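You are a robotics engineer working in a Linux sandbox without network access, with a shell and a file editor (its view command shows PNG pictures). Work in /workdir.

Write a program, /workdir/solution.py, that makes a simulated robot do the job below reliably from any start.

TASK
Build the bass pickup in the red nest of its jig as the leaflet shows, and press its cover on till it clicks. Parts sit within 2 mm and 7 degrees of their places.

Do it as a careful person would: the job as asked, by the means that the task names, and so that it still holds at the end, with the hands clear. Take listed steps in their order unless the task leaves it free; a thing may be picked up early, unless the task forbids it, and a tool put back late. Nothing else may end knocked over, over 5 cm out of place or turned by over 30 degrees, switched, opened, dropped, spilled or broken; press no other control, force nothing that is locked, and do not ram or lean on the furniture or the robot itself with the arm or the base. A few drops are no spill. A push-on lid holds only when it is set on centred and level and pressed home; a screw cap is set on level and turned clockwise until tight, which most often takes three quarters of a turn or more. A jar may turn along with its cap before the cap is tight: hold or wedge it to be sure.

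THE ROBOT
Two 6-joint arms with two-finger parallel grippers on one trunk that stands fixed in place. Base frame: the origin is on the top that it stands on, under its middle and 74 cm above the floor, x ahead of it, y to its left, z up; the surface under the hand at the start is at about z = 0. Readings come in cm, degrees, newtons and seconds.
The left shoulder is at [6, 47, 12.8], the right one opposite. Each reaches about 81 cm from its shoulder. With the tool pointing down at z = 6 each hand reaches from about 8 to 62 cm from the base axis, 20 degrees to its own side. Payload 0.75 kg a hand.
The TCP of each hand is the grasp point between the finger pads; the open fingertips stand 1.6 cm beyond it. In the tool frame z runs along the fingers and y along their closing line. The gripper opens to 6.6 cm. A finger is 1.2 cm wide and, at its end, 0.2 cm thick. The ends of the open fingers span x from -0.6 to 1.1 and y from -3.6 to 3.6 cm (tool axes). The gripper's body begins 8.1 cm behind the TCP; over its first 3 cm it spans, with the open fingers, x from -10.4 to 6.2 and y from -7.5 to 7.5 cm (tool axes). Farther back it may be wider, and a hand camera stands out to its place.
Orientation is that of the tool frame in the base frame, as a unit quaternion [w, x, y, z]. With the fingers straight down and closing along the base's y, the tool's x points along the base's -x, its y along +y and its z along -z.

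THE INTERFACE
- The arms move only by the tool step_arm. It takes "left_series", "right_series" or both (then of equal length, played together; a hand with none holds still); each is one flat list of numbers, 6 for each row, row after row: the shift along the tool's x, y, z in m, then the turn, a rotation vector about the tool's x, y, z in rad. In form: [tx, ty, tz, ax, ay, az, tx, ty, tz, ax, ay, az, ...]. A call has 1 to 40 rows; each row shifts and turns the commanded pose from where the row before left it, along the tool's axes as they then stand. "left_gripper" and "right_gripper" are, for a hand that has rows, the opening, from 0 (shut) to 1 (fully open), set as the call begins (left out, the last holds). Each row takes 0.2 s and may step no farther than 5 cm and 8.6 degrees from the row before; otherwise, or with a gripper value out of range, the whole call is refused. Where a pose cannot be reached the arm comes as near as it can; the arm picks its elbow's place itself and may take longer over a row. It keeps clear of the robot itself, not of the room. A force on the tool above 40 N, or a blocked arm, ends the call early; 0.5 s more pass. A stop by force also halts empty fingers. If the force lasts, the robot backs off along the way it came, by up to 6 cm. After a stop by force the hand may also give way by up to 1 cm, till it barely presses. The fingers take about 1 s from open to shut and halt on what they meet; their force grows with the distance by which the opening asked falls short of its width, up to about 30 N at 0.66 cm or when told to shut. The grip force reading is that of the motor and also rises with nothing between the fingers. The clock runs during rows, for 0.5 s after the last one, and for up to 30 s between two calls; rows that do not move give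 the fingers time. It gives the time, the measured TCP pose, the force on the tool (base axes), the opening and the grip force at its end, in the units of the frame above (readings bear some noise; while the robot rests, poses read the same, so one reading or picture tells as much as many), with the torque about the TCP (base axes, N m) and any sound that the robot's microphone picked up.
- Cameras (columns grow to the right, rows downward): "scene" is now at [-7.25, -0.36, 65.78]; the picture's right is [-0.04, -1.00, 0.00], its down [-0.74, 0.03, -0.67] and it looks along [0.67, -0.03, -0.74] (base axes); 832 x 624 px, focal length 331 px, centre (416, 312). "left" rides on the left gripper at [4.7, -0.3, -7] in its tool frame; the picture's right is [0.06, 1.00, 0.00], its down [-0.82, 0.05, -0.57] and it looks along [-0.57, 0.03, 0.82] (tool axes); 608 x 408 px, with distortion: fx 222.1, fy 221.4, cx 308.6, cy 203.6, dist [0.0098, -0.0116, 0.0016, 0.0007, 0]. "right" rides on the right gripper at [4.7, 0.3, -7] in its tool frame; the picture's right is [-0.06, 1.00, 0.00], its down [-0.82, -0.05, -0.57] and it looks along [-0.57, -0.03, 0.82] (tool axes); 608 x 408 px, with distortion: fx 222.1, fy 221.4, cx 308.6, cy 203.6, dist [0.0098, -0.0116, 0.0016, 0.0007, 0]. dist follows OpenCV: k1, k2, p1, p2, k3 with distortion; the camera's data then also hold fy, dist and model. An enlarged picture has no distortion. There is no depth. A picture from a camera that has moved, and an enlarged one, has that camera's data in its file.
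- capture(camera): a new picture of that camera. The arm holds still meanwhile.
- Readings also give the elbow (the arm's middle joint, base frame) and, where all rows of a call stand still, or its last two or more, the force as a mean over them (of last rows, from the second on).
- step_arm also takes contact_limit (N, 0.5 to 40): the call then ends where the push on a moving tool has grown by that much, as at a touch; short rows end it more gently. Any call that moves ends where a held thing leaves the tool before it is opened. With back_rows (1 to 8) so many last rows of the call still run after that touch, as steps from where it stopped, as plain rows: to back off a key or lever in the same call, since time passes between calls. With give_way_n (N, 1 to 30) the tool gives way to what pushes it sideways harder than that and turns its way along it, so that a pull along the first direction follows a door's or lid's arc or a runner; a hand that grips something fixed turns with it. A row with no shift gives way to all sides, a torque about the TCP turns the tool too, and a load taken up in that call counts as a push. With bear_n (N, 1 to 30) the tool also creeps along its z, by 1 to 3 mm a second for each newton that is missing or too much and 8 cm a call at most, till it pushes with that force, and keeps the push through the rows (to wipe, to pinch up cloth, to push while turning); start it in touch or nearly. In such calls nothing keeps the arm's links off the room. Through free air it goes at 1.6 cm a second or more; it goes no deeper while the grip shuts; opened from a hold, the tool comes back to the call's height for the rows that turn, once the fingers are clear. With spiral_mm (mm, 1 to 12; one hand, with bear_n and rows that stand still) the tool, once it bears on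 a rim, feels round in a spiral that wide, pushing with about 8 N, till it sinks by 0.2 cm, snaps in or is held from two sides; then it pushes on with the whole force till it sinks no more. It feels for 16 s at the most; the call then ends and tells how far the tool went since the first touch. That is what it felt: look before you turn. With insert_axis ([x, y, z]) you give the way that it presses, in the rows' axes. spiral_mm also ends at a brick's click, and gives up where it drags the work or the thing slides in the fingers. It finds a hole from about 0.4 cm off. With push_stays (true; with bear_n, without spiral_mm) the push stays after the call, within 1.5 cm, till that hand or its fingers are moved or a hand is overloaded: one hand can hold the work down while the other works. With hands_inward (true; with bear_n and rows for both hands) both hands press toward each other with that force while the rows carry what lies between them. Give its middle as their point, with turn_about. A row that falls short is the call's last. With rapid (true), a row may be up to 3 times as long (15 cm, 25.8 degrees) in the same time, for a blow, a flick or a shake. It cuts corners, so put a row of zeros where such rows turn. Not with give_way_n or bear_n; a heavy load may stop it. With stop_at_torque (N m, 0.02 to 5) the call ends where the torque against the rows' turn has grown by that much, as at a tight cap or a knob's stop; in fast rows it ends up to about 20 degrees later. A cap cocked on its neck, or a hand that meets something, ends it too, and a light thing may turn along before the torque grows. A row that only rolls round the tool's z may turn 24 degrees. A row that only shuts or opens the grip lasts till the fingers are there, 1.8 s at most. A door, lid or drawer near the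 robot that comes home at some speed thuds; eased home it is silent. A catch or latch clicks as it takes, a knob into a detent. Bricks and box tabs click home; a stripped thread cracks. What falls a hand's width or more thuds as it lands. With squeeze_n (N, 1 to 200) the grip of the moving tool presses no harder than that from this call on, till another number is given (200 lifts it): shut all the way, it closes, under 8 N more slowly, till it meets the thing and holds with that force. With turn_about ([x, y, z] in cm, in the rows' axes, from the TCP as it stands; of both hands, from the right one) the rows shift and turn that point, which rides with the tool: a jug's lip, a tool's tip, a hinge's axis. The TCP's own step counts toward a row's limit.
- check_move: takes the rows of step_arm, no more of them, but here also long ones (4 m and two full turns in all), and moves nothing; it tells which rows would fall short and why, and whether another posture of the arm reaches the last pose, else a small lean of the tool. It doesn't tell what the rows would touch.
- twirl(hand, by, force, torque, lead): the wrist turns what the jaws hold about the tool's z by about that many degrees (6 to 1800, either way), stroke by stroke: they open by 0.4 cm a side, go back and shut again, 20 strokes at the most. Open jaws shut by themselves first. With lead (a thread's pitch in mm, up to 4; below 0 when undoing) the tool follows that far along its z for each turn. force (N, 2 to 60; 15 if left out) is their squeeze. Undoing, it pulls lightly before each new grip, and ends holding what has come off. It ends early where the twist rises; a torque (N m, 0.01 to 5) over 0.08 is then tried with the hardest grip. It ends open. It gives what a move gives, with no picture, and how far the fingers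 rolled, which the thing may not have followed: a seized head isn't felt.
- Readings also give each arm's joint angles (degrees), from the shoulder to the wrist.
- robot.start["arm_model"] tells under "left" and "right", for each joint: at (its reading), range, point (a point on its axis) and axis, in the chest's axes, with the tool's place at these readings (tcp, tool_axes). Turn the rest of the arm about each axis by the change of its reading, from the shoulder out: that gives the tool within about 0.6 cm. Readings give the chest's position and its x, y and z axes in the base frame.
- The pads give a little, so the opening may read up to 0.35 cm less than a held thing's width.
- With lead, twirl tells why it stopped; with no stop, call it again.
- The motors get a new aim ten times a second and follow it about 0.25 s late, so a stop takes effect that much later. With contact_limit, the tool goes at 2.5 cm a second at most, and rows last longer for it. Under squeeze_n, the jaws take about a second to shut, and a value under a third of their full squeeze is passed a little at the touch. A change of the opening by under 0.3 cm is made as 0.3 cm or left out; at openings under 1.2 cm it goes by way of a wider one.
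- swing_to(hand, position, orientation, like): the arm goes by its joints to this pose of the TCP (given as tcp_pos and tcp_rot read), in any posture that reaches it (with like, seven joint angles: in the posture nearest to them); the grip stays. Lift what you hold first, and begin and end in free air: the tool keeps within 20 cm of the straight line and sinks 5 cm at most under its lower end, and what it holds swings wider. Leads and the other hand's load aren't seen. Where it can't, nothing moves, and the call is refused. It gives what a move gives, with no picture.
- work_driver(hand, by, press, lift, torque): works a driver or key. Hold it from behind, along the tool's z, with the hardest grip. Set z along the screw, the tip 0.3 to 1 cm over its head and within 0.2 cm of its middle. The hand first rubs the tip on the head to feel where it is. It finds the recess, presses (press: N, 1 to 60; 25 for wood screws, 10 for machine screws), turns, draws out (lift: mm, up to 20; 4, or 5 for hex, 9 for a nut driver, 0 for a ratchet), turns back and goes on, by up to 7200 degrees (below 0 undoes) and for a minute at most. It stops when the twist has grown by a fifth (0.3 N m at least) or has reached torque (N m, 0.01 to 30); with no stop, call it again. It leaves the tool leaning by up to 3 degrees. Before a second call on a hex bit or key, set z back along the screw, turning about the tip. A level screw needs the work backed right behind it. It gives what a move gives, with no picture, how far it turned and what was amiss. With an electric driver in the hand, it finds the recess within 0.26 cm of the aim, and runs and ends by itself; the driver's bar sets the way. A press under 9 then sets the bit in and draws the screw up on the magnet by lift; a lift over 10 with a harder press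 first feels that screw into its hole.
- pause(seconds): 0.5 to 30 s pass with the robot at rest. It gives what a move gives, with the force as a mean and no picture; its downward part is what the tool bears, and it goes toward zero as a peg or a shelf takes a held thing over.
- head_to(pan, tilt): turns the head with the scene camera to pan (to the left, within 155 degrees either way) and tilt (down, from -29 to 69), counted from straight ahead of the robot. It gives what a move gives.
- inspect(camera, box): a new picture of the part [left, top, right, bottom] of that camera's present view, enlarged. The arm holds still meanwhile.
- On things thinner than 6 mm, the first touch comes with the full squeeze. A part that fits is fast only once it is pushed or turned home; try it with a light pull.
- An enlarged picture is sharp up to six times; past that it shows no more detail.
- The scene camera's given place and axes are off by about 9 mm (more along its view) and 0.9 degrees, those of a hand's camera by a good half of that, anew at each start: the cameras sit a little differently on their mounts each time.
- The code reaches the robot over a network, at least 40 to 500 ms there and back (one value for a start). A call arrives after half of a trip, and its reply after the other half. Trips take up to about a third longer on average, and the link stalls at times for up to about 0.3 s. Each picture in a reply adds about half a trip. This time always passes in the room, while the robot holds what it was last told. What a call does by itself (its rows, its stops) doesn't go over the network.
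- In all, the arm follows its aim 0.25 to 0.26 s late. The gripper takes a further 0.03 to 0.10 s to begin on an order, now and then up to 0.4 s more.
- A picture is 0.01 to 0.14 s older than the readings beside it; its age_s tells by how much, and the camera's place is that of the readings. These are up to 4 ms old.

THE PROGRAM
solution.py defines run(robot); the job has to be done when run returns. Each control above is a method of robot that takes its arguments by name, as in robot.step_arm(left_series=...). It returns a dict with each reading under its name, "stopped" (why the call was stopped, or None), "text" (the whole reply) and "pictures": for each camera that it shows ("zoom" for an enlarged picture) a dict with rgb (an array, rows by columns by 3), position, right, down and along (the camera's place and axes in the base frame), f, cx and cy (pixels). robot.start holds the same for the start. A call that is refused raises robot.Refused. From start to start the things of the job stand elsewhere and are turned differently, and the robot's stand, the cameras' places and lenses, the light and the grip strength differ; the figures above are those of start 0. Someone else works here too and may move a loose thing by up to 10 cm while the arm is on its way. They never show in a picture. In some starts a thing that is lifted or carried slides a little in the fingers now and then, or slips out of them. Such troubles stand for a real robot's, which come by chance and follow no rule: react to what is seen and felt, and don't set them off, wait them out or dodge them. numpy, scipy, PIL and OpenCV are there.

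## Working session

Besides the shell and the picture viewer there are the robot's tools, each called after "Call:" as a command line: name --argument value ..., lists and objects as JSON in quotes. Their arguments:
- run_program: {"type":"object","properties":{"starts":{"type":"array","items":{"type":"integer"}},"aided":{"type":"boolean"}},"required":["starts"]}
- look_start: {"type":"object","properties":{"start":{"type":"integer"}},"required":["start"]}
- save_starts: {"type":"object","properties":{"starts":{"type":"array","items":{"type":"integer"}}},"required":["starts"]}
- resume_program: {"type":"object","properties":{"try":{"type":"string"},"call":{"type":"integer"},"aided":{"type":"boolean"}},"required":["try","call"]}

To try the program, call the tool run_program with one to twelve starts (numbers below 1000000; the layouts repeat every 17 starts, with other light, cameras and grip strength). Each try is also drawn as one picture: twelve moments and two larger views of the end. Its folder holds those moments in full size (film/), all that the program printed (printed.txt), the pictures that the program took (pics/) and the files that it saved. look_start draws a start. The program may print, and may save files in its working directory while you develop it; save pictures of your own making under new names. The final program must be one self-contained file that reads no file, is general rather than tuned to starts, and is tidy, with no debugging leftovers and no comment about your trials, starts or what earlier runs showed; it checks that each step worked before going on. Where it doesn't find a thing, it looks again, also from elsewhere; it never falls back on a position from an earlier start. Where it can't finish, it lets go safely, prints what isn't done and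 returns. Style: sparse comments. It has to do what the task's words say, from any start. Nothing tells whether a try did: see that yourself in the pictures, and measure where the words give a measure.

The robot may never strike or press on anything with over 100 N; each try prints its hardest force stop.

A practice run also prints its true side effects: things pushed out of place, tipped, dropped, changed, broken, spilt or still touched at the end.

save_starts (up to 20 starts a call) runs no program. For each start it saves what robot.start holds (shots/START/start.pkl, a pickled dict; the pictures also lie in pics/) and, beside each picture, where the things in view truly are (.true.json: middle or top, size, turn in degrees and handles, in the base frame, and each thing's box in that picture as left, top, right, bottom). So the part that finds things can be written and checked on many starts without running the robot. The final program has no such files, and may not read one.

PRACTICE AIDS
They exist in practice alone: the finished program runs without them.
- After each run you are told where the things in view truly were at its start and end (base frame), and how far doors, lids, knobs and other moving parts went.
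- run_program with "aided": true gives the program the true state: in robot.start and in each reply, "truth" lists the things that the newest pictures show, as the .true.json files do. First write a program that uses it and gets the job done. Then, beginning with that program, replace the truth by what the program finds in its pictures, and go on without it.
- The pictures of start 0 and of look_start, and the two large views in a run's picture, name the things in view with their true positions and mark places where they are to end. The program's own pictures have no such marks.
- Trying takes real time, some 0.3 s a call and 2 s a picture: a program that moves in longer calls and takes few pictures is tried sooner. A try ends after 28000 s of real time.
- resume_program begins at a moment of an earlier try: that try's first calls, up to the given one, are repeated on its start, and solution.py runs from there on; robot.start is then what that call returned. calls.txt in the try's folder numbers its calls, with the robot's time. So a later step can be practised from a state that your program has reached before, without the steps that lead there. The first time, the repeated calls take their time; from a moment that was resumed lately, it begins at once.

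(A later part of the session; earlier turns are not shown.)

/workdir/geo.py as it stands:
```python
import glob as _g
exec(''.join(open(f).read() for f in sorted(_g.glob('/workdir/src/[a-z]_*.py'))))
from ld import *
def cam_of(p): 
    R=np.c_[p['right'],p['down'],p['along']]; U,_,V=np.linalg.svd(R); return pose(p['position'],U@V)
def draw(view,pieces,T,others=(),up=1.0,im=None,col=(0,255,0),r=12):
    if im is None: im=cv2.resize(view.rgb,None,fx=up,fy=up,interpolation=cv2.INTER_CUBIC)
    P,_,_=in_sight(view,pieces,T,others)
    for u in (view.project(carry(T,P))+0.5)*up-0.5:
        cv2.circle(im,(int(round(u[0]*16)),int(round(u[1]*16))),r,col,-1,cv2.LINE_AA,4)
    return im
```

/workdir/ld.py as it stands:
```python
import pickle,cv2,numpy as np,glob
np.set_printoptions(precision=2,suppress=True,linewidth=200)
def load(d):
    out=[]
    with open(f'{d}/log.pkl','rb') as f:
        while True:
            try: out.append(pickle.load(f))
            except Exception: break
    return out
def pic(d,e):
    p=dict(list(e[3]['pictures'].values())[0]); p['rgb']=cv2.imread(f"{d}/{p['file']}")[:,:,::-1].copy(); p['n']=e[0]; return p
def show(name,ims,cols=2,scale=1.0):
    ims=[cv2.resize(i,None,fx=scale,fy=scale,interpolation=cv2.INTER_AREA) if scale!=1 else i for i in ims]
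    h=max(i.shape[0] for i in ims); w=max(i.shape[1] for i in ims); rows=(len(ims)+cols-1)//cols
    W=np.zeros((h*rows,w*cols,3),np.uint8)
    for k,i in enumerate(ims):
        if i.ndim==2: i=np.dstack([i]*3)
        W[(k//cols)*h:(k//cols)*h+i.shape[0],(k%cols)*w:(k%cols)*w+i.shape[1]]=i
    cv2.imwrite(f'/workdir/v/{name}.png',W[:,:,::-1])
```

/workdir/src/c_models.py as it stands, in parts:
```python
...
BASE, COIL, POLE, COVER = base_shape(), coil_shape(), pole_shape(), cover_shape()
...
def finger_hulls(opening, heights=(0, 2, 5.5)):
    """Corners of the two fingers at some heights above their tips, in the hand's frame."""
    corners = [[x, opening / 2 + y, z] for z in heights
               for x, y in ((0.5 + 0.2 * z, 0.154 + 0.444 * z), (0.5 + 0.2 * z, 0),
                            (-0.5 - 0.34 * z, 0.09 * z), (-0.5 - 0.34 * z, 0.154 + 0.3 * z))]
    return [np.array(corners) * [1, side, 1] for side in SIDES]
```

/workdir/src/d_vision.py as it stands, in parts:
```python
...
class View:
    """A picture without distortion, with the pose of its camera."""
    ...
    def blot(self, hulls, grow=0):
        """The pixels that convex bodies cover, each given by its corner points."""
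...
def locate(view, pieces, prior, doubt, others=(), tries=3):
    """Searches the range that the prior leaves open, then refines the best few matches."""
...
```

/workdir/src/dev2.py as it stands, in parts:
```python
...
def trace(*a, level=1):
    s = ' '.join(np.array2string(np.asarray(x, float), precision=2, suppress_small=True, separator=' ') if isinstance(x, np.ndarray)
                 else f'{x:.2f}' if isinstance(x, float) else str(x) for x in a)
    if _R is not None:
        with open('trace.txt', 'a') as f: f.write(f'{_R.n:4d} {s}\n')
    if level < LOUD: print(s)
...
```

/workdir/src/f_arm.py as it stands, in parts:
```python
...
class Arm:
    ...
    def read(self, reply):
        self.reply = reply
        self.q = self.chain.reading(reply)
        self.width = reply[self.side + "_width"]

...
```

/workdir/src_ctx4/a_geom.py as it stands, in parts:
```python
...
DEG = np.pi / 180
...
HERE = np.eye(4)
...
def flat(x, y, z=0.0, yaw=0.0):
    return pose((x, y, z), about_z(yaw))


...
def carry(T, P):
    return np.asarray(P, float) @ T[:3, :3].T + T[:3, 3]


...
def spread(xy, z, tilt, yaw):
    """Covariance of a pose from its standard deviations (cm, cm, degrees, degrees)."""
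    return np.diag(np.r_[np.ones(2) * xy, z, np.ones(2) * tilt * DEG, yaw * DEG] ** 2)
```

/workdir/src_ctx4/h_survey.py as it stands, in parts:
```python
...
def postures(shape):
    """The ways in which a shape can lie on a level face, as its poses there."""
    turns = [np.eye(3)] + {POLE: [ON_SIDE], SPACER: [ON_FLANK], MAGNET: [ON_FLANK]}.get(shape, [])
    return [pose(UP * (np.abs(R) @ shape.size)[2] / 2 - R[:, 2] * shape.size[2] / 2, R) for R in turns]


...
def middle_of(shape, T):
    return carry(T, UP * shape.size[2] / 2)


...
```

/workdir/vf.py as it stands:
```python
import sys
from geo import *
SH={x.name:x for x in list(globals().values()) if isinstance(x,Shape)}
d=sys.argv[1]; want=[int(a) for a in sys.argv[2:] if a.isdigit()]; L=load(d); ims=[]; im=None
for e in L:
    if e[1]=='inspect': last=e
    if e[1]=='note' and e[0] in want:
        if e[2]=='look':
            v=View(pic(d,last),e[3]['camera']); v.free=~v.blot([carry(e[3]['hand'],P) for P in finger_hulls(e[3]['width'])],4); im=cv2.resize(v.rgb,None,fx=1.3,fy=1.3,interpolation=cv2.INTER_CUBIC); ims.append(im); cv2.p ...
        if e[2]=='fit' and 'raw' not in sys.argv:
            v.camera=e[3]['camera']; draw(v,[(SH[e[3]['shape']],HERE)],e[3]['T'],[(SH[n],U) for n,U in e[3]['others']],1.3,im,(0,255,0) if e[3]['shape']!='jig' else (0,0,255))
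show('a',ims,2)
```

```bash
cd /workdir; for s in 0 2 4; do f=runs/016_start$s/trace.txt; n=$(grep -n "MOVE cover" $f | head -1 | cut -d: -f1); echo == $s; sed -n "$n,\$p" $f | grep -vE "^ *[0-9]+ +(trim|travel|found|sink)" | grep -v "no cover" | head -34 | cut -c1-150; done; python3 - <<'EOF'
from ld import *
L=load('runs/016_start2')
for e in L:
    if e[1]=='step_arm' and (e[3]['stopped'] or 'click' in e[3]['text']): print(e[0], {k:v for k,v in e[3].items() if k not in('truth','pictures','text') and 'right' not in k and 'chest' not in k})
EOF
```

```text
== 0
 588 MOVE cover right 3.28 [45.3 -5.2 -0. ] [33.9 12.8] G [  0.1   1.3 -34.8   0. ] 6.30
 591  sight cover 0.02 342 0.22 [ 0.31 -0.13 -0.16  0.04 -0.    0.02]
 591  sight cover 0.05 342 4.49 [ 2.09 -0.77  2.29 -1.52  0.6   9.81]
 591 TROUBLE the cover is not where it was
 599 MOVE cover left 1.86 [37.1 -7.  -0. ] [33.9 12.8] G [ -1.    1.1 -15.9   0. ] 6.30
 601  sight cover 0.75 342 0.19 [ 0.05 -0.07  0.06  0.02  0.    0.13]
 601  sight cover 0.75 342 0.00 [ 0.06 -0.09  0.08 -0.11 -0.01  0.15]
 603  sight cover 0.68 342 0.36 [ 0.07  0.18 -0.23  0.14  0.    0.04]
 607  at grasp [0.32 0.   0.42 0.04 0.22 0.13]
 608  gripped 5.26 14.50 [ 0.62 -0.61  2.63 -0.05  0.14  0.02]
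 611   in hand 0.57 320 [ 0.33  0.06 -0.04 -0.07 -0.06  0.03] | 0.61 320 [ 1.25  1.61 -0.66]  TRUE pickup cover [0.08, 0.25, 0.1] tilt 0
 611  sight jig 0.92 92 0.80 [-0.21 -0.02  0.38  0.07  0.13 -0.04]
 611   measure base plate 0.00 0 0.00 [ 0.47 -0.45 -0.   -0.   -0.    0.  ]
 613   in hand 0.61 320 [ 0.24 -0.06 -0.   -0.01 -0.   -0.14] | 0.61 320 [ 0.85  1.23 -0.05]  TRUE pickup cover [0.07, 0.29, 0.12] tilt 0
 613  sight jig 0.91 115 0.43 [ 0.04 -0.08 -0.07  0.12  0.22  0.01]
 613   measure base plate 0.00 0 0.00 [ 0.47 -0.45  0.    0.    0.    0.  ]
 627  sunk cover 0.15 0.00 [ 0.3  -0.95  1.51  1.15  0.78 -0.18]
 635  touch at 0.19
 636  pushed 18 [33.8  12.82  4.  ] [ 3.6 -4.8 23.9] {'heard': 'snap'} False
 637  after push [-0.47  0.28  1.54  0.7   0.3  -0.07]
 645  touch at 0.06
 646 TROUBLE stopped in row 9 (left hand): the force on the tool passed its limit at 40 N (the readings are from after the stop); the commanded pose i
== 2
 482 MOVE cover right 1.37 [ 41.9 -16.5   0. ] [34.1  3.3] G [-1.   1.1 -8.   0. ] 6.30
 485  sight cover 0.79 342 3.12 [-0.38 -0.15  1.22 -0.14 -0.1  -0.03]
 485  sight cover 0.79 342 0.08 [-0.38 -0.16  1.24 -0.2  -0.1  -0.04]
 487  sight cover 0.72 342 1.37 [-0.09 -0.17  0.65 -0.19 -0.13 -0.01]
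 497  at grasp [ 1.16 -0.11 -0.17  0.59  1.21  0.22]
 498  gripped 5.22 12.40 [ 1.07  0.2  -0.04  0.67  1.2   0.2 ]
 501   in hand 0.50 312 [-0.25  0.11  0.04  0.    0.25 -0.02] | 0.57 319 [-0.96 -0.54  2.83]  TRUE pickup cover [-0.19, -0.33, -0.0] tilt 3
 501  sight jig 0.89 23 0.41 [-0.1   0.11  0.18  0.08  0.15 -0.04]
 501   measure base plate 0.00 0 0.00 [-0.27 -0.26 -0.    0.   -0.    0.49]
 503   in hand 0.51 310 [-0.22  0.24  0.05 -0.03  0.15  0.11] | 0.55 311 [-0.32  0.35  1.67]  TRUE pickup cover [-0.13, -0.35, 0.01] tilt 2
 503  sight jig 0.95 80 1.13 [-0.1  -0.13  0.33 -0.32  0.14  0.01]
 503   measure base plate 0.00 0 0.00 [-0.27 -0.26 -0.    0.   -0.    0.49]
 513  sunk cover 0.25 0.00 [ 0.62  0.11  2.54 -0.49  0.29 -0.11]
 525  touch at 0.23
 526  pushed 18 [34.13  3.24  3.98] [ 5.2 -7.6 24.5] {'heard': 'snap'} False
 527  after push [ 0.4  -1.37  2.13  0.46  0.31  0.22]
 538  touch at 0.11
 539 TROUBLE stopped in row 8 (left hand): the force on the tool passed its limit at 40 N (the readings are from after the stop); the commanded pose i
== 4
 467 MOVE cover left 0.07 [19.   5.2  0. ] [34.3 12.6] G [0. 1. 0. 0.] 6.30
 469  sight cover 0.04 342 0.17 [-0.09 -0.04 -0.25  0.05  0.02 -0.  ]
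 469  sight cover 0.07 342 1.99 [-1.64 -4.49  0.29  1.55  2.32  3.87]
 469 TROUBLE the cover is not where it was
 477 MOVE cover left 0.07 [12.3  7.7  0. ] [34.3 12.6] G [0. 1. 0. 0.] 6.30
 479  sight cover 0.76 342 2.81 [-0.03  0.31 -1.09 -0.04 -0.27  0.02]
 479  sight cover 0.77 342 0.08 [-0.    0.32 -1.15 -0.02 -0.37  0.03]
 481  sight cover 0.70 342 0.98 [ 0.18 -0.12 -0.43 -0.04 -0.28  0.05]
 489  at grasp [ 0.77 -0.22  0.32  0.47 -0.17  0.19]
 490  gripped 5.23 13.10 [ 0.78 -0.54  0.52  0.4  -0.18  0.3 ]
 493   in hand 0.64 303 [-0.53  0.02  0.1   0.16  0.01 -0.08] | 0.65 303 [-0.49  0.23  0.13]  TRUE pickup cover [-0.44, 0.36, 0.02] tilt 1
 493  sight jig 0.00 6 0.00 [0. 0. 0. 0. 0. 0.]
 493 TROUBLE the jig is hidden
 495   in hand 0.62 303 [-0.54  0.02  0.1   0.18  0.02 -0.09] | 0.63 303 [-0.48  0.23  0.15]  TRUE pickup cover [-0.46, 0.37, -0.1] tilt 0
 500  set down 0.10
 510 MOVE cover left 0.06 [43.7 28.5  0. ] [34.3 12.6] G [0. 1. 0. 0.] 6.30
 512  sight cover 0.73 342 3.58 [-1.22  0.04  0.67 -0.29  0.03  0.02]
 512  sight cover 0.73 342 0.09 [-1.26  0.03  0.67 -0.35  0.16  0.02]
 514  sight cover 0.69 342 0.66 [ 0.26 -0.01  0.15 -0.27  0.02  0.02]
 519  at grasp [ 0.1  -0.09  0.4   0.85  1.21 -0.09]
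 520  gripped 5.23 12.60 [ 0.87 -0.49  0.51  0.83  0.99 -0.08]
 523   in hand 0.65 302 [-0.49 -0.06  0.12 -0.16 -0.01 -0.03] | 0.65 302 [-0.37  0.47 -0.03]  TRUE pickup cover [-0.38, 0.33, 0.02] tilt 1
 523  sight jig 0.00 6 0.00 [0. 0. 0. 0. 0. 0.]
 523 TROUBLE the jig is hidden
 525   in hand 0.62 303 [-0.52 -0.08  0.13 -0.11 -0.01 -0.02] | 0.62 303 [-0.4   0.48 -0.01]  TRUE pickup cover [-0.39, 0.35, -0.06] tilt 1
 530  set down 0.03
 540 MOVE cover left 0.06 [43.7 28.4  0. ] [34.3 12.6] G [0. 1. 0. 0.] 6.30
 542  sight cover 0.73 342 1.99 [-0.54 -0.45  0.81 -0.33  0.01 -0.04]
 542  sight cover 0.73 342 0.06 [-0.54 -0.47  0.82 -0.41  0.02 -0.04]
 544  sight cover 0.68 335 0.65 [-0.17  0.31  0.07 -0.17  0.02  0.05]
 551  at grasp [ 0.22 -0.5   0.22  0.86  1.17  0.01]
 552  gripped 5.23 12.50 [0.27 0.02 0.49 0.96 1.19 0.04]
 555   in hand 0.65 306 [-0.5  -0.09  0.12 -0.18  0.   -0.1 ] | 0.66 307 [-0.48  0.27  0.11]  TRUE pickup cover [-0.43, 0.34, 0.1] tilt 1
 555  sight jig 0.71 12 0.32 [ 0.24  0.12  0.08  0.03 -0.01 -0.02]
538 {'stopped': 'stopped in row 8 (left hand): the force on the tool passed its limit at 40 N (the readings are from after the stop); the commanded pose is now the measured one', 'time': 1232.1, 'left_tcp_pos': [34.08, 2.19, 5.44], 'left_tcp_rot': [0.007, 0.72, 0.693, 0.029], 'left_ft_force': [-1.6, 1.2, 2.9], 'left_mean force': [5.93, -9.89, 36.87], 'left_ft_torque': [-0.07, -0.08, 0.03], 'left_width': 0.0, 'left_grasp_force': 0.1, 'left_joint angles': [59.2, 39.4, 0.0, 63.8, -3.5, 76.8, -32.2], 'left_elbow': [18.1, 26.71, 32.18], "left joints allow a turn about the tool's z of": [140.0, -200.0], 'head pan, tilt': [0.1, 60.1], 'stops so far': '1, the hardest at 40 N', 'stopped in row 8 (left hand)': 'the force on the tool passed its limit at 40 N (the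 readings are from after the stop); the commanded pose is now the measured one'}
```

```bash
cd /workdir && f=runs/016_start10/trace.txt; grep -B4 -m3 TROUBLE $f | cut -c1-150; grep "found pole" $f | sed -n '3p'; grep -A1 "found pole" $f | sed -n '8p'; echo; f=runs/016_start0/trace.txt; grep -B60 -m1 TROUBLE $f | grep -E "sunk|in hand|MOVE" | cut -c1-170 | tail -12; python3 vf.py runs/016_start2 487 503 && cp v/a.png v/b.png; python3 vf.py runs/016_start10 $(grep TROUBLE runs/016_start10/trace.txt | awk '{print $1}' | sed -n '2,3p'); python3 -c "
import cv2,numpy as np
cv2.imwrite('v/a.png',np.vstack([cv2.imread('v/b.png'),cv2.imread('v/a.png')]))"
```

```text
  75 MOVE magnet right 0.05 [23.6 -1.   0. ] [33.9 -1.9] G [0.  0.4 0.  0. ] 2.19
  76  travel 0.63 3 21.96
  78  sight magnet 0.05 142 1.19 [-0.73 -0.2   0.09  0.19 -0.03  0.16]
  78  sight magnet 0.29 150 6.39 [ 5.36  9.79 -5.03 -1.97 -0.64 -1.31]
  78 TROUBLE the magnet is not where it was
--
 282 MOVE pole piece right 1.67 [ 40.9 -12.2  -0. ] [34.8 -0.9] G [ 0.   1.2 -8.   0. ] 1.95
 282  travel 0.63 3 6.30
 284  sight pole piece 0.34 134 4.96 [ 1.63  0.29 -0.59  0.02 -0.14 -0.  ]
 284  sight pole piece 0.32 118 5.18 [ 9.95 -1.83  0.59  2.58  3.48 -0.04]
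 284 TROUBLE the pole piece is not where it was
--
 292 MOVE pole piece right 1.67 [ 40.9 -12.3  -0. ] [34.8 -0.9] G [ 0.   1.2 -8.   0. ] 1.95
 292  travel 0.63 3 22.17
 294  sight pole piece 0.30 136 2.58 [ 1.14 -0.05 -0.68 -0.07  0.01 -0.  ]
 294  sight pole piece 0.29 126 5.47 [10.75 -0.92 -0.93  3.71  0.82 -0.01]
 294 TROUBLE the pole piece is not where it was
 292 found pole piece 6 of 6 [46.7  9.3  0.   0.7] [41.4 -0.   0.   0.7] [35.8  8.4  0.   0.7] [46.1 -5.5  0.   0.7] [12.   5.  -0.   0.5] [ 40.9 -12.2   0.    0.4]
 292 MOVE pole piece right 1.67 [ 40.9 -12.3  -0. ] [34.8 -0.9] G [ 0.   1.2 -8.   0. ] 1.95

 492   in hand 0.76 102 [ 0.64  0.05 -0.84 -0.06 -2.42 -0.09] | 0.79 100 [ 0.77 -0.72 -5.42]  TRUE pole piece [0.15, 0.27, 0.05] tilt 9
 498  sunk pole piece 1.30 0.28 [ 0.05  0.67 15.77 -0.27 -0.01  0.28]
 500   in hand 0.56 96 [-0.3  -0.09  0.49 -0.03 -1.55 -0.02] | 0.65 93 [1.27 7.12 9.5 ]  TRUE pole piece [0.14, 0.32, -0.11] tilt 10
 507  sunk pole piece 1.34 0.38 [ 0.46  0.24 17.17  0.42 -0.53 -0.15]
 509   in hand 0.67 97 [-0.43 -0.06  0.23  0.04  4.08  0.05] | 0.68 83 [-4.57  0.19 -4.06]  TRUE pole piece [0.1, 0.52, -0.05] tilt 10
 517  sunk pole piece 1.30 0.53 [ 0.26 -0.43 18.3   1.9  -0.61 -0.29]
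 519   in hand 0.66 101 [-0.69 -0.1   0.51  0.02  5.83  0.03] | 0.72 101 [-1.68 -1.29  9.02]  TRUE pole piece [0.09, 0.59, -0.09] tilt 4
 525  sunk pole piece 1.34 0.53 [ 0.19 -0.32 18.67  0.93 -0.87 -0.09]
 527   in hand 0.69 100 [ 0.59 -0.   -1.3   0.   -5.11  0.02] | 0.71 97 [-1.82 -1.39  9.36]  TRUE pole piece [0.13, 0.35, 0.14] tilt 4
 537  sunk pole piece 1.22 0.38 [ 0.78  0.02 15.98 -0.02 -1.49  0.09]
 539   in hand 0.74 103 [ 0.56  0.02 -1.45 -0.09 -4.85 -0.13] | 0.81 99 [-2.45 -2.11 11.74]  TRUE pole piece [0.15, 0.24, 0.15] tilt 16
 543  sunk pole piece 1.22 0.33 [-0.37  1.16 15.54  0.22  0.17 -0.08]
```

View /workdir/v/a.png

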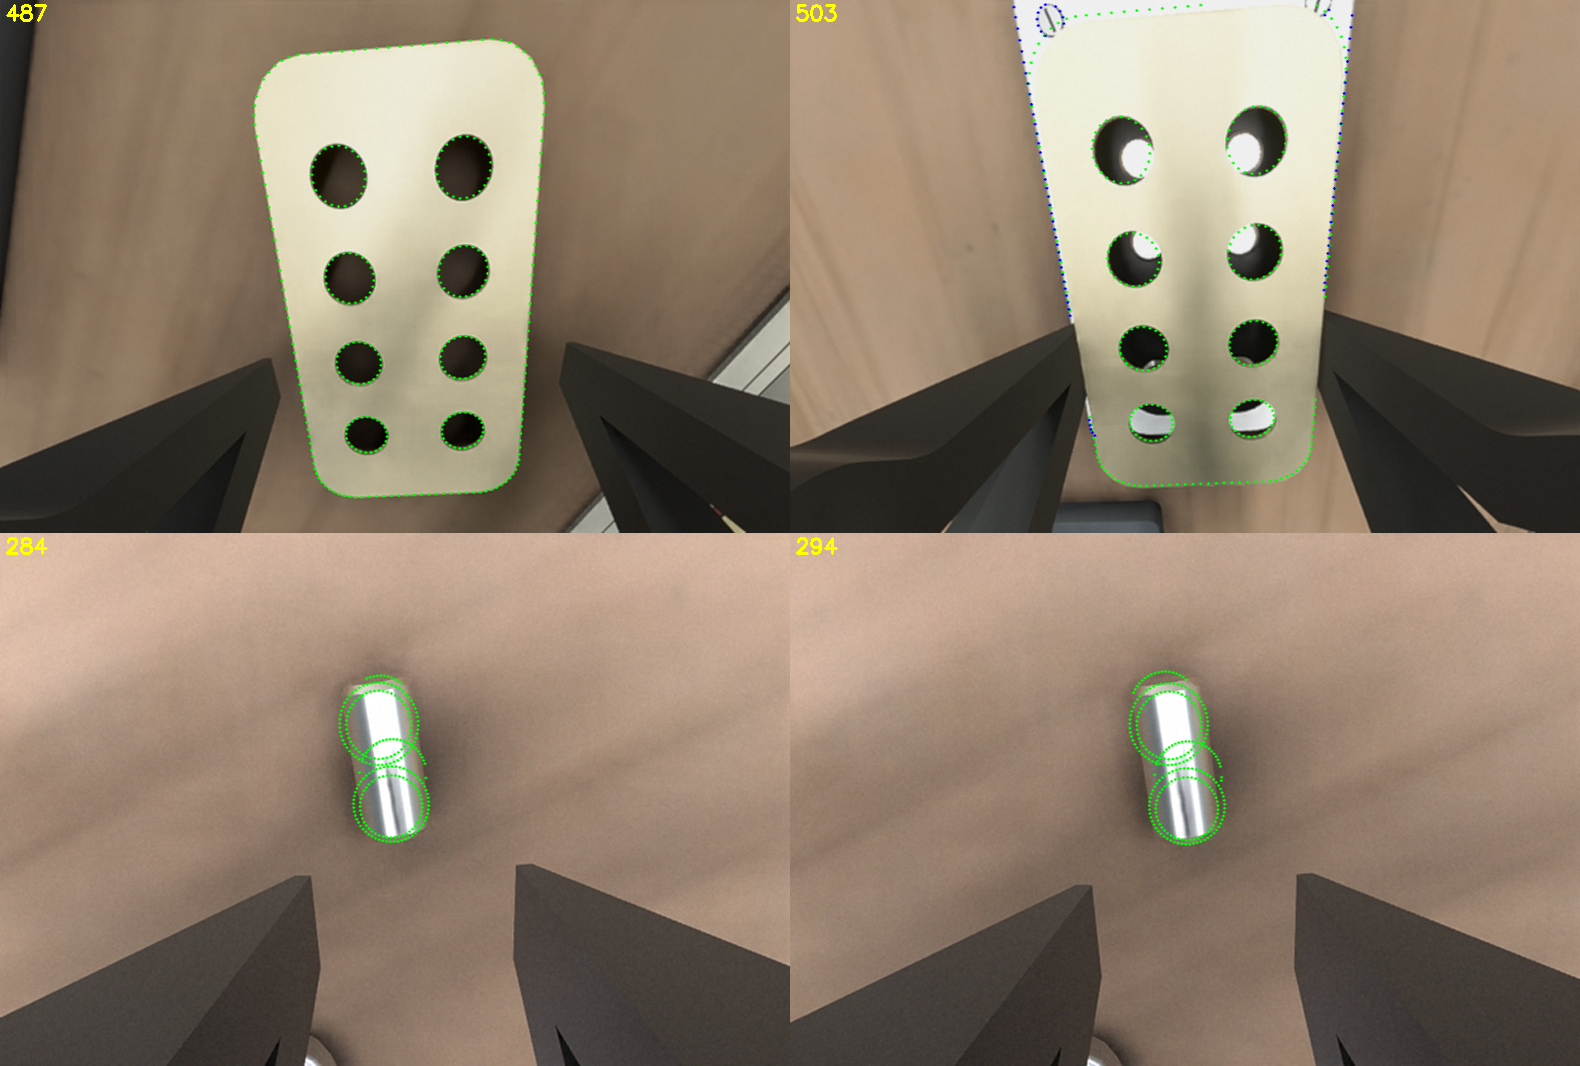

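```bash
cd /workdir && cat > st.py <<'EOF'
import sys,re,glob
for d in sys.argv[1:]:
  for f in sorted(glob.glob(f'runs/{d}*/trace.txt')):
    out=[]; txt=re.sub(r'\n +(?=[-\d.]+[ \]])(?!\d+ +[A-Za-z])',' ',open(f).read())
    for l in txt.splitlines():
        m=re.match(r' *(\d+) (MOVE|RELAY) (\w+).*? (left|right) .*G \[(.*?)\]',l)
        if m:
            g=[float(x) for x in m.group(5).split()]; out.append([('>' if m.group(2)=='RELAY' else '')+m.group(3)[:3]+m.group(4)[0].upper()+(f'{g[2]:+.0f}' if abs(g[2])>1 else ''),0,''])
        elif ' sunk ' in l and out: out[-1][1]+=1
        elif 'SLID' in l and out: out[-1][2]+='s'
        elif 'CHECK' in l and 'False' in l: out[-1][2]+=f'?{l.split()[0]}'
        elif ' pushed ' in l: out[-1][2]+='p'
        elif 'TROUBLE' in l and out: out[-1][2]+=f"![{l.split()[0]} {l.split('TROUBLE')[1].strip()[-28:]}]"
    print(f.split('/')[1],' '.join(a+(f'x{n}' if n>1 else '')+c for a,n,c in out))
EOF
python3 st.py 016; grep -A40 "MOVE pole piece right.*G \[.* 34" runs/016_start0/trace.txt | grep -E "MOVE|in hand|sunk|grasp|gripped" | head -7 | cut -c1-170
cat > rp.py <<'EOF'
# replay helpers
from geo import *
import geo
geo.trace=lambda *a,**k:None; geo.note=lambda *a,**k:None
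SH={x.name:x for x in list(vars(geo).values()) if isinstance(x,Shape)}
def views(d,want=None):
    for e in load(d):
        if e[1]=='inspect': last=e
        if e[1]=='note' and e[2]=='look':
            if want is not None and e[0] not in want: cur=None; continue
            v=View(pic(d,last),e[3]['camera']); v.free=~v.blot([carry(e[3]['hand'],P) for P in finger_hulls(e[3]['width'])],4)
            v.n,v.hand,v.truth,v.fits,v.notes=e[0],e[3]['hand'],last[3].get('truth',[]),[],{}
            cur=v; yield v
        elif e[1]=='note' and e[2] in('fit','review') and cur is not None:
            if e[2]=='fit': cur.fits.append(e[3])
            else: cur.notes=e[3]
def all_views(d,want=None): return list(views(d,want))
EOF
cat > t10.py <<'EOF'
from rp import *
ims=[]
for v in all_views('runs/016_start10',[284,294]):
    T0=v.fits[0]['prior']; out=[]
    for yaw in range(0,180,30):
        f=locate(v,[(POLE,HERE)],flat(*T0[:2,3],0,yaw*DEG)@postures(POLE)[1],spread(0.5,0.04,1,10)); out.append(f)
        print(yaw,round(f.score,2),f.count,middle_of(POLE,f.T),np.degrees(np.arctan2(f.T[1,2],f.T[0,2])).round(0))
    f=max(out,key=lambda f:f.merit); ims.append(draw(v,[(POLE,HERE)],f.T,up=1.3)[100:400,250:550])
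show('a',ims,2,2.0)
EOF
python3 t10.py
```

```text
016_start0 basL magL-8 spaL spaL-35 coiLx3s coiLx3 polLx2 polLx3 polL polL-8 polR-25x2 polL-25 polL-35 polR+55x9![543 he pole piece does not go in] polL covR-35![591 he cover is not where it was] covL-16p![646 pose is now the measured one]![655 no cover is to be seen]![662 no cover is to be seen]
016_start10 basL-8 magR![78 e magnet is not where it was] magR spaR spaR coiR coiL-8 polR polR polR-8![284 le piece is not where it was] polR-8![294 le piece is not where it was] polR-8![304 le piece is not where it was] polR-8![314 le piece is not where it was]
016_start2 >polL basL magL spaL >spaRs spaL coiL coiL polL-8 polL polL polL-8 polR-8 polR-8 polR-16 polL-16 covR-8p![539 pose is now the measured one]![548 no cover is to be seen]![555 no cover is to be seen]![562 no cover is to be seen]
016_start4 >polL basL magL spaL >spaR spaL coiL coiL polL polL polL polL-16x3 polL-16 polR-35 polR-35 >polR polL covL![469 he cover is not where it was] covL![493 the jig is hidden] covL![523 the jig is hidden] covLp![590 pose is now the measured one]
0 0.54 159 [ 41.39 -12.27   0.49] -17.0
30 0.18 147 [ 41.22 -12.37   0.48] 40.0
60 0.38 147 [ 40.97 -13.49   0.5 ] 73.0
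90 0.39 145 [ 40.67 -13.39   0.5 ] 73.0
120 0.26 143 [ 41.35 -12.35   0.47] 138.0
150 0.56 139 [ 41.4  -12.27   0.51] 163.0
0 0.54 157 [ 41.39 -12.25   0.5 ] -17.0
30 0.19 146 [ 40.72 -12.1    0.47] 39.0
60 0.38 147 [ 40.93 -13.45   0.49] 73.0
90 0.38 145 [ 40.93 -13.45   0.49] 73.0
120 0.28 143 [ 41.35 -12.32   0.47] 138.0
150 0.57 138 [ 41.39 -12.25   0.53] 163.0
```

View /workdir/v/a.png

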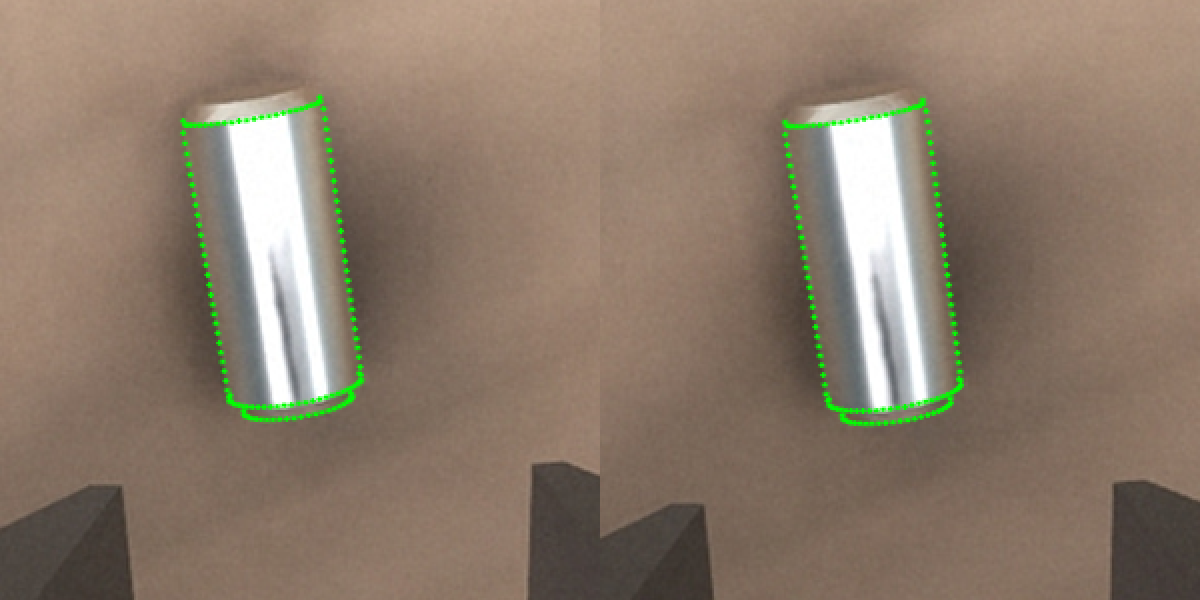

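```bash
cd /workdir && f=runs/016_start0/trace.txt; n=$(grep -n "MOVE coil" $f | head -1 | cut -d: -f1); sed -n "$n,\$p" $f | grep -E "MOVE|in hand|sunk|gripped|CHECK|measure (coil|base)" | sed 's/TRUE [a-z ]*/T/; s/  */ /g' | head -64 | cut -c1-150; grep -B1 -A3 SLID runs/016_start2/trace.txt | cut -c1-170
```

```text
 142 MOVE coil left 0.03 [18.1 22.2 -0. ] [34.9 12.8] G [0. 0.5 0. 0. ] 3.30
 151 gripped 2.28 12.90 [ 0.17 -0.18 0.11 1.06 0.5 0.32]
 154 in hand 0.53 234 [ 0.5 0.05 -3.01 0.06 0.12 0.03] | 0.84 231 [-0.39 -4.52 0.12] SLID T[0.3, 0.19, -0.12] tilt 1
 154 measure base plate 0.86 165 0.32 [ 0.26 -0.21 0.01 0.02 -0. 0. ]
 156 in hand 0.82 232 [-0.14 -0.01 -0.18 0.04 -0.08 -0.01] | 0.82 232 [-0.92 -1.5 -0.13] T[0.32, 0.18, -0.17] tilt 1
 156 measure base plate 0.86 171 0.03 [ 0.29 -0.19 0.01 0.01 -0. -0.01]
 160 sunk coil 0.89 0.00 [ 0.38 -1.05 8.9 -0.06 0.11 0.1 ]
 162 in hand 0.81 233 [-0.13 0. -0.26 0.03 -0.25 -0.03] | 0.81 233 [-0.83 -1.46 -0.34] T[0.34, 0.16, -0.18] tilt 0
 162 measure base plate 0.87 170 0.12 [ 0.15 -0.22 0.01 0.02 -0. -0.07]
 170 sunk coil 0.90 0.00 [-0.36 -0.81 9.02 0.1 0.24 0.01]
 172 in hand 0.81 233 [-0.13 -0.02 -0.27 0.04 -0.31 0.01] | 0.80 233 [-0.9 -1.55 -0.41] T[0.25, 0.21, -0.13] tilt 1
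 172 measure base plate 0.88 173 0.23 [ 0.06 -0.06 0.01 0. -0. -0.22]
 180 sunk coil 0.15 0.00 [ 0.08 -0.09 1.52 0.57 0.45 0.05]
 184 measure base plate 0.76 314 1.37 [-0.39 -0.33 0.05 -0.01 -0. -0.19]
 184 measure coil 0.87 296 0.64 [-0.29 -0.11 0.01 0.01 0. 0.06]
 184 measure coil 0.87 296 0.04 [-0.3 -0.06 0.04 0.1 0.05 0.01]
 184 CHECK coil True 0.87 0.87 0.01 T[0.28, 0.25, -0.03] tilt 0
 184 MOVE coil left 1.42 [34.3 35. -0. ] [32.4 12.7] G [0. 0.9 0. 0. ] 3.30
 191 gripped 2.28 14.70 [ 0.31 -0.48 0.29 -0.01 0.51 -0.04]
 194 in hand 0.77 232 [ 0.15 -0. -0.04 -0.01 0.02 0.11] | 0.79 231 [-0.55 -0.98 0.62] T[0.31, 0.21, -0.07] tilt 0
 194 measure base plate 0.77 89 0.17 [-0.52 -0.34 0.03 -0. -0.01 -0.2 ]
 196 in hand 0.74 231 [ 0.13 -0.04 -0.03 0. 0.02 0.07] | 0.72 230 [-0.21 -0.61 0.54] T[0.32, 0.27, -0.03] tilt 0
 196 measure base plate 0.72 106 0.11 [-0.48 -0.39 0.02 0. -0.01 -0.08]
 204 sunk coil 0.44 0.33 [ 0.78 -2.05 7.71 -0.09 -0.03 0.08]
 206 in hand 0.74 233 [ 0.13 0.01 -0.17 -0.01 -0.02 0.13] | 0.74 233 [-0.05 -0.52 0.08] T[0.34, 0.21, -0.0] tilt 0
 206 measure base plate 0.74 105 0.38 [-0.52 -0.33 0.05 0. -0.03 -0.16]
 211 sunk coil 0.36 0.33 [ 0.64 -0.62 6.87 0.17 0.07 0.11]
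 213 in hand 0.75 233 [-0.02 0.01 -0.14 0.01 0.1 0.14] | 0.72 232 [-0.07 -0.46 0.09] T[0.27, 0.24, -0.08] tilt 0
 213 measure base plate 0.80 105 0.34 [-0.57 -0.54 -0.01 -0. -0. 0.04]
 217 sunk coil -0.06 0.33 [-0.1 -0.27 2.74 0.32 0.29 -0.05]
 221 measure base plate 0.66 211 0.09 [-0.48 -0.5 0.02 0.01 0.01 -0.01]
 221 measure coil 0.89 296 1.77 [-0.47 0.04 0.04 -0.03 0.01 0.15]
 221 measure coil 0.90 296 0.12 [-0.47 0.04 0.12 -0.36 0.05 0.14]
 221 CHECK coil True 0.89 0.90 0.02 T[0.2, 0.33, -0.02] tilt 0
 221 MOVE pole piece left 1.33 [44.3 12.1 0. ] [34.8 9.8] G [0. 1.2 0. 0. ] 1.95
 230 gripped 0.84 16.30 [ 0.4 -0.82 -0.1 0.3 0.33 0. ]
 233 in hand 0.87 74 [-0.56 -0.09 0.21 -0.02 0.04 -0. ] | 0.90 72 [0.24 1.55 0.36] T[0.36, 0.36, 0.02] tilt 1
 233 measure base plate 0.70 184 0.05 [-0.5 -0.58 0.01 0. -0.01 0.01]
 233 measure coil 0.79 242 0.60 [-0.24 -0.45 0.01 -0.01 0.01 -0.09]
 235 in hand 0.84 69 [-0.55 -0.07 0.2 0.05 0.04 0. ] | 0.87 69 [0.31 1.63 0.39] T[0.31, 0.28, 0.04] tilt 0
 235 measure base plate 0.64 177 0.03 [-0.48 -0.54 0.01 0. -0.01 0. ]
 235 measure coil 0.79 231 0.03 [-0.23 -0.45 -0. -0.02 0.01 -0.09]
 242 sunk pole piece 1.03 0.73 [ 0.4 -1. 17.58 0.3 0.34 0.07]
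 244 in hand 0.85 70 [-0.34 0.01 0.47 0.11 0.08 0. ] | 0.86 70 [0.3 1.55 0.3 ] T[0.38, 0.36, -0.04] tilt 1
 244 measure base plate 0.65 178 0.08 [-0.42 -0.52 0.02 0.02 -0.01 0.03]
 244 measure coil 0.80 229 2.01 [ 0.1 0.11 -0. -0.03 0.01 -0.34]
 250 sunk pole piece 0.02 0.73 [ 0.54 -0.34 7.48 0.81 0.84 0.19]
 254 measure base plate 0.67 211 0.14 [-0.44 -0.48 0.03 0.01 0. -0.03]
 254 measure coil 0.88 232 2.87 [-0.48 -0.26 0.01 0.02 0.02 0.12]
 254 CHECK pole piece True 0.87 0.87 0.01 T[0.25, 0.35, 0.03] tilt 0
 254 MOVE pole piece left 1.21 [19.5 14.2 -0. ] [34.9 11.7] G [0. 1.2 0. 0. ] 1.95
 265 gripped 0.84 18.30 [-0.88 -0.17 0.13 0.77 0.61 0.33]
 268 in hand 0.92 77 [-0.07 -0.14 0.05 -0.24 -0.02 0. ] | 0.94 77 [ 0.08 0.31 -0.09] T[0.3, 0.32, 0.06] tilt 0
 268 measure base plate 0.75 87 0.07 [-0.5 -0.42 -0. 0. -0. 0.07]
 268 measure coil 0.75 174 0.27 [-0.5 -0.28 0.05 0. 0.01 0.01]
 270 in hand 0.84 72 [-0.08 -0.16 0.07 -0.06 -0.01 0. ] | 0.86 73 [ 0.1 0.26 -0.22] T[0.31, 0.31, 0.04] tilt 1
 270 measure base plate 0.70 86 0.06 [-0.51 -0.36 -0.01 0. -0. -0.01]
 270 measure coil 0.80 170 0.31 [-0.5 -0.29 0.05 -0. 0. 0.08]
 274 sunk pole piece 0.94 0.73 [ 0.46 -0.34 16.67 -0.03 0.55 0.09]
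 276 in hand 0.89 75 [-0.06 -0.08 0.17 -0.02 0.02 0. ] | 0.89 75 [0.16 0.55 0.07] T[0.28, 0.28, -0.0] tilt 0
 276 measure base plate 0.74 86 0.03 [-0.49 -0.43 -0. 0.01 0. -0.01]
 276 measure coil 0.78 172 0.31 [-0.5 -0.39 0.05 0. 0. -0. ]
 280 sunk pole piece 0.94 0.73 [ 0.52 -0.59 16.65 0.07 -0.04 -0.08]
 282 in hand 0.86 73 [-0.01 -0.07 0.15 -0.12 -0.08 0. ] | 0.87 73 [ 0.03 0.18 -0.21] T[0.27, 0.27, 0.01] tilt 1
 150  travel 0.63 3 6.30
 153   in hand 0.53 150 [-1.14 -0.15 -4.78  0.07 -3.19 -0.1 ] | 0.70 173 [-2.71 -7.77 -3.36] SLID TRUE maple spacer [-0.44, -0.23, 0.5] tilt 0
 155   sink 0.35 0.59 [ 0.06 -1.46]
 156   sink 0.35 0.50 [ 0.3  -0.79]
 157   sink 0.19 0.22 [ 0.18 -0.9 ]
```

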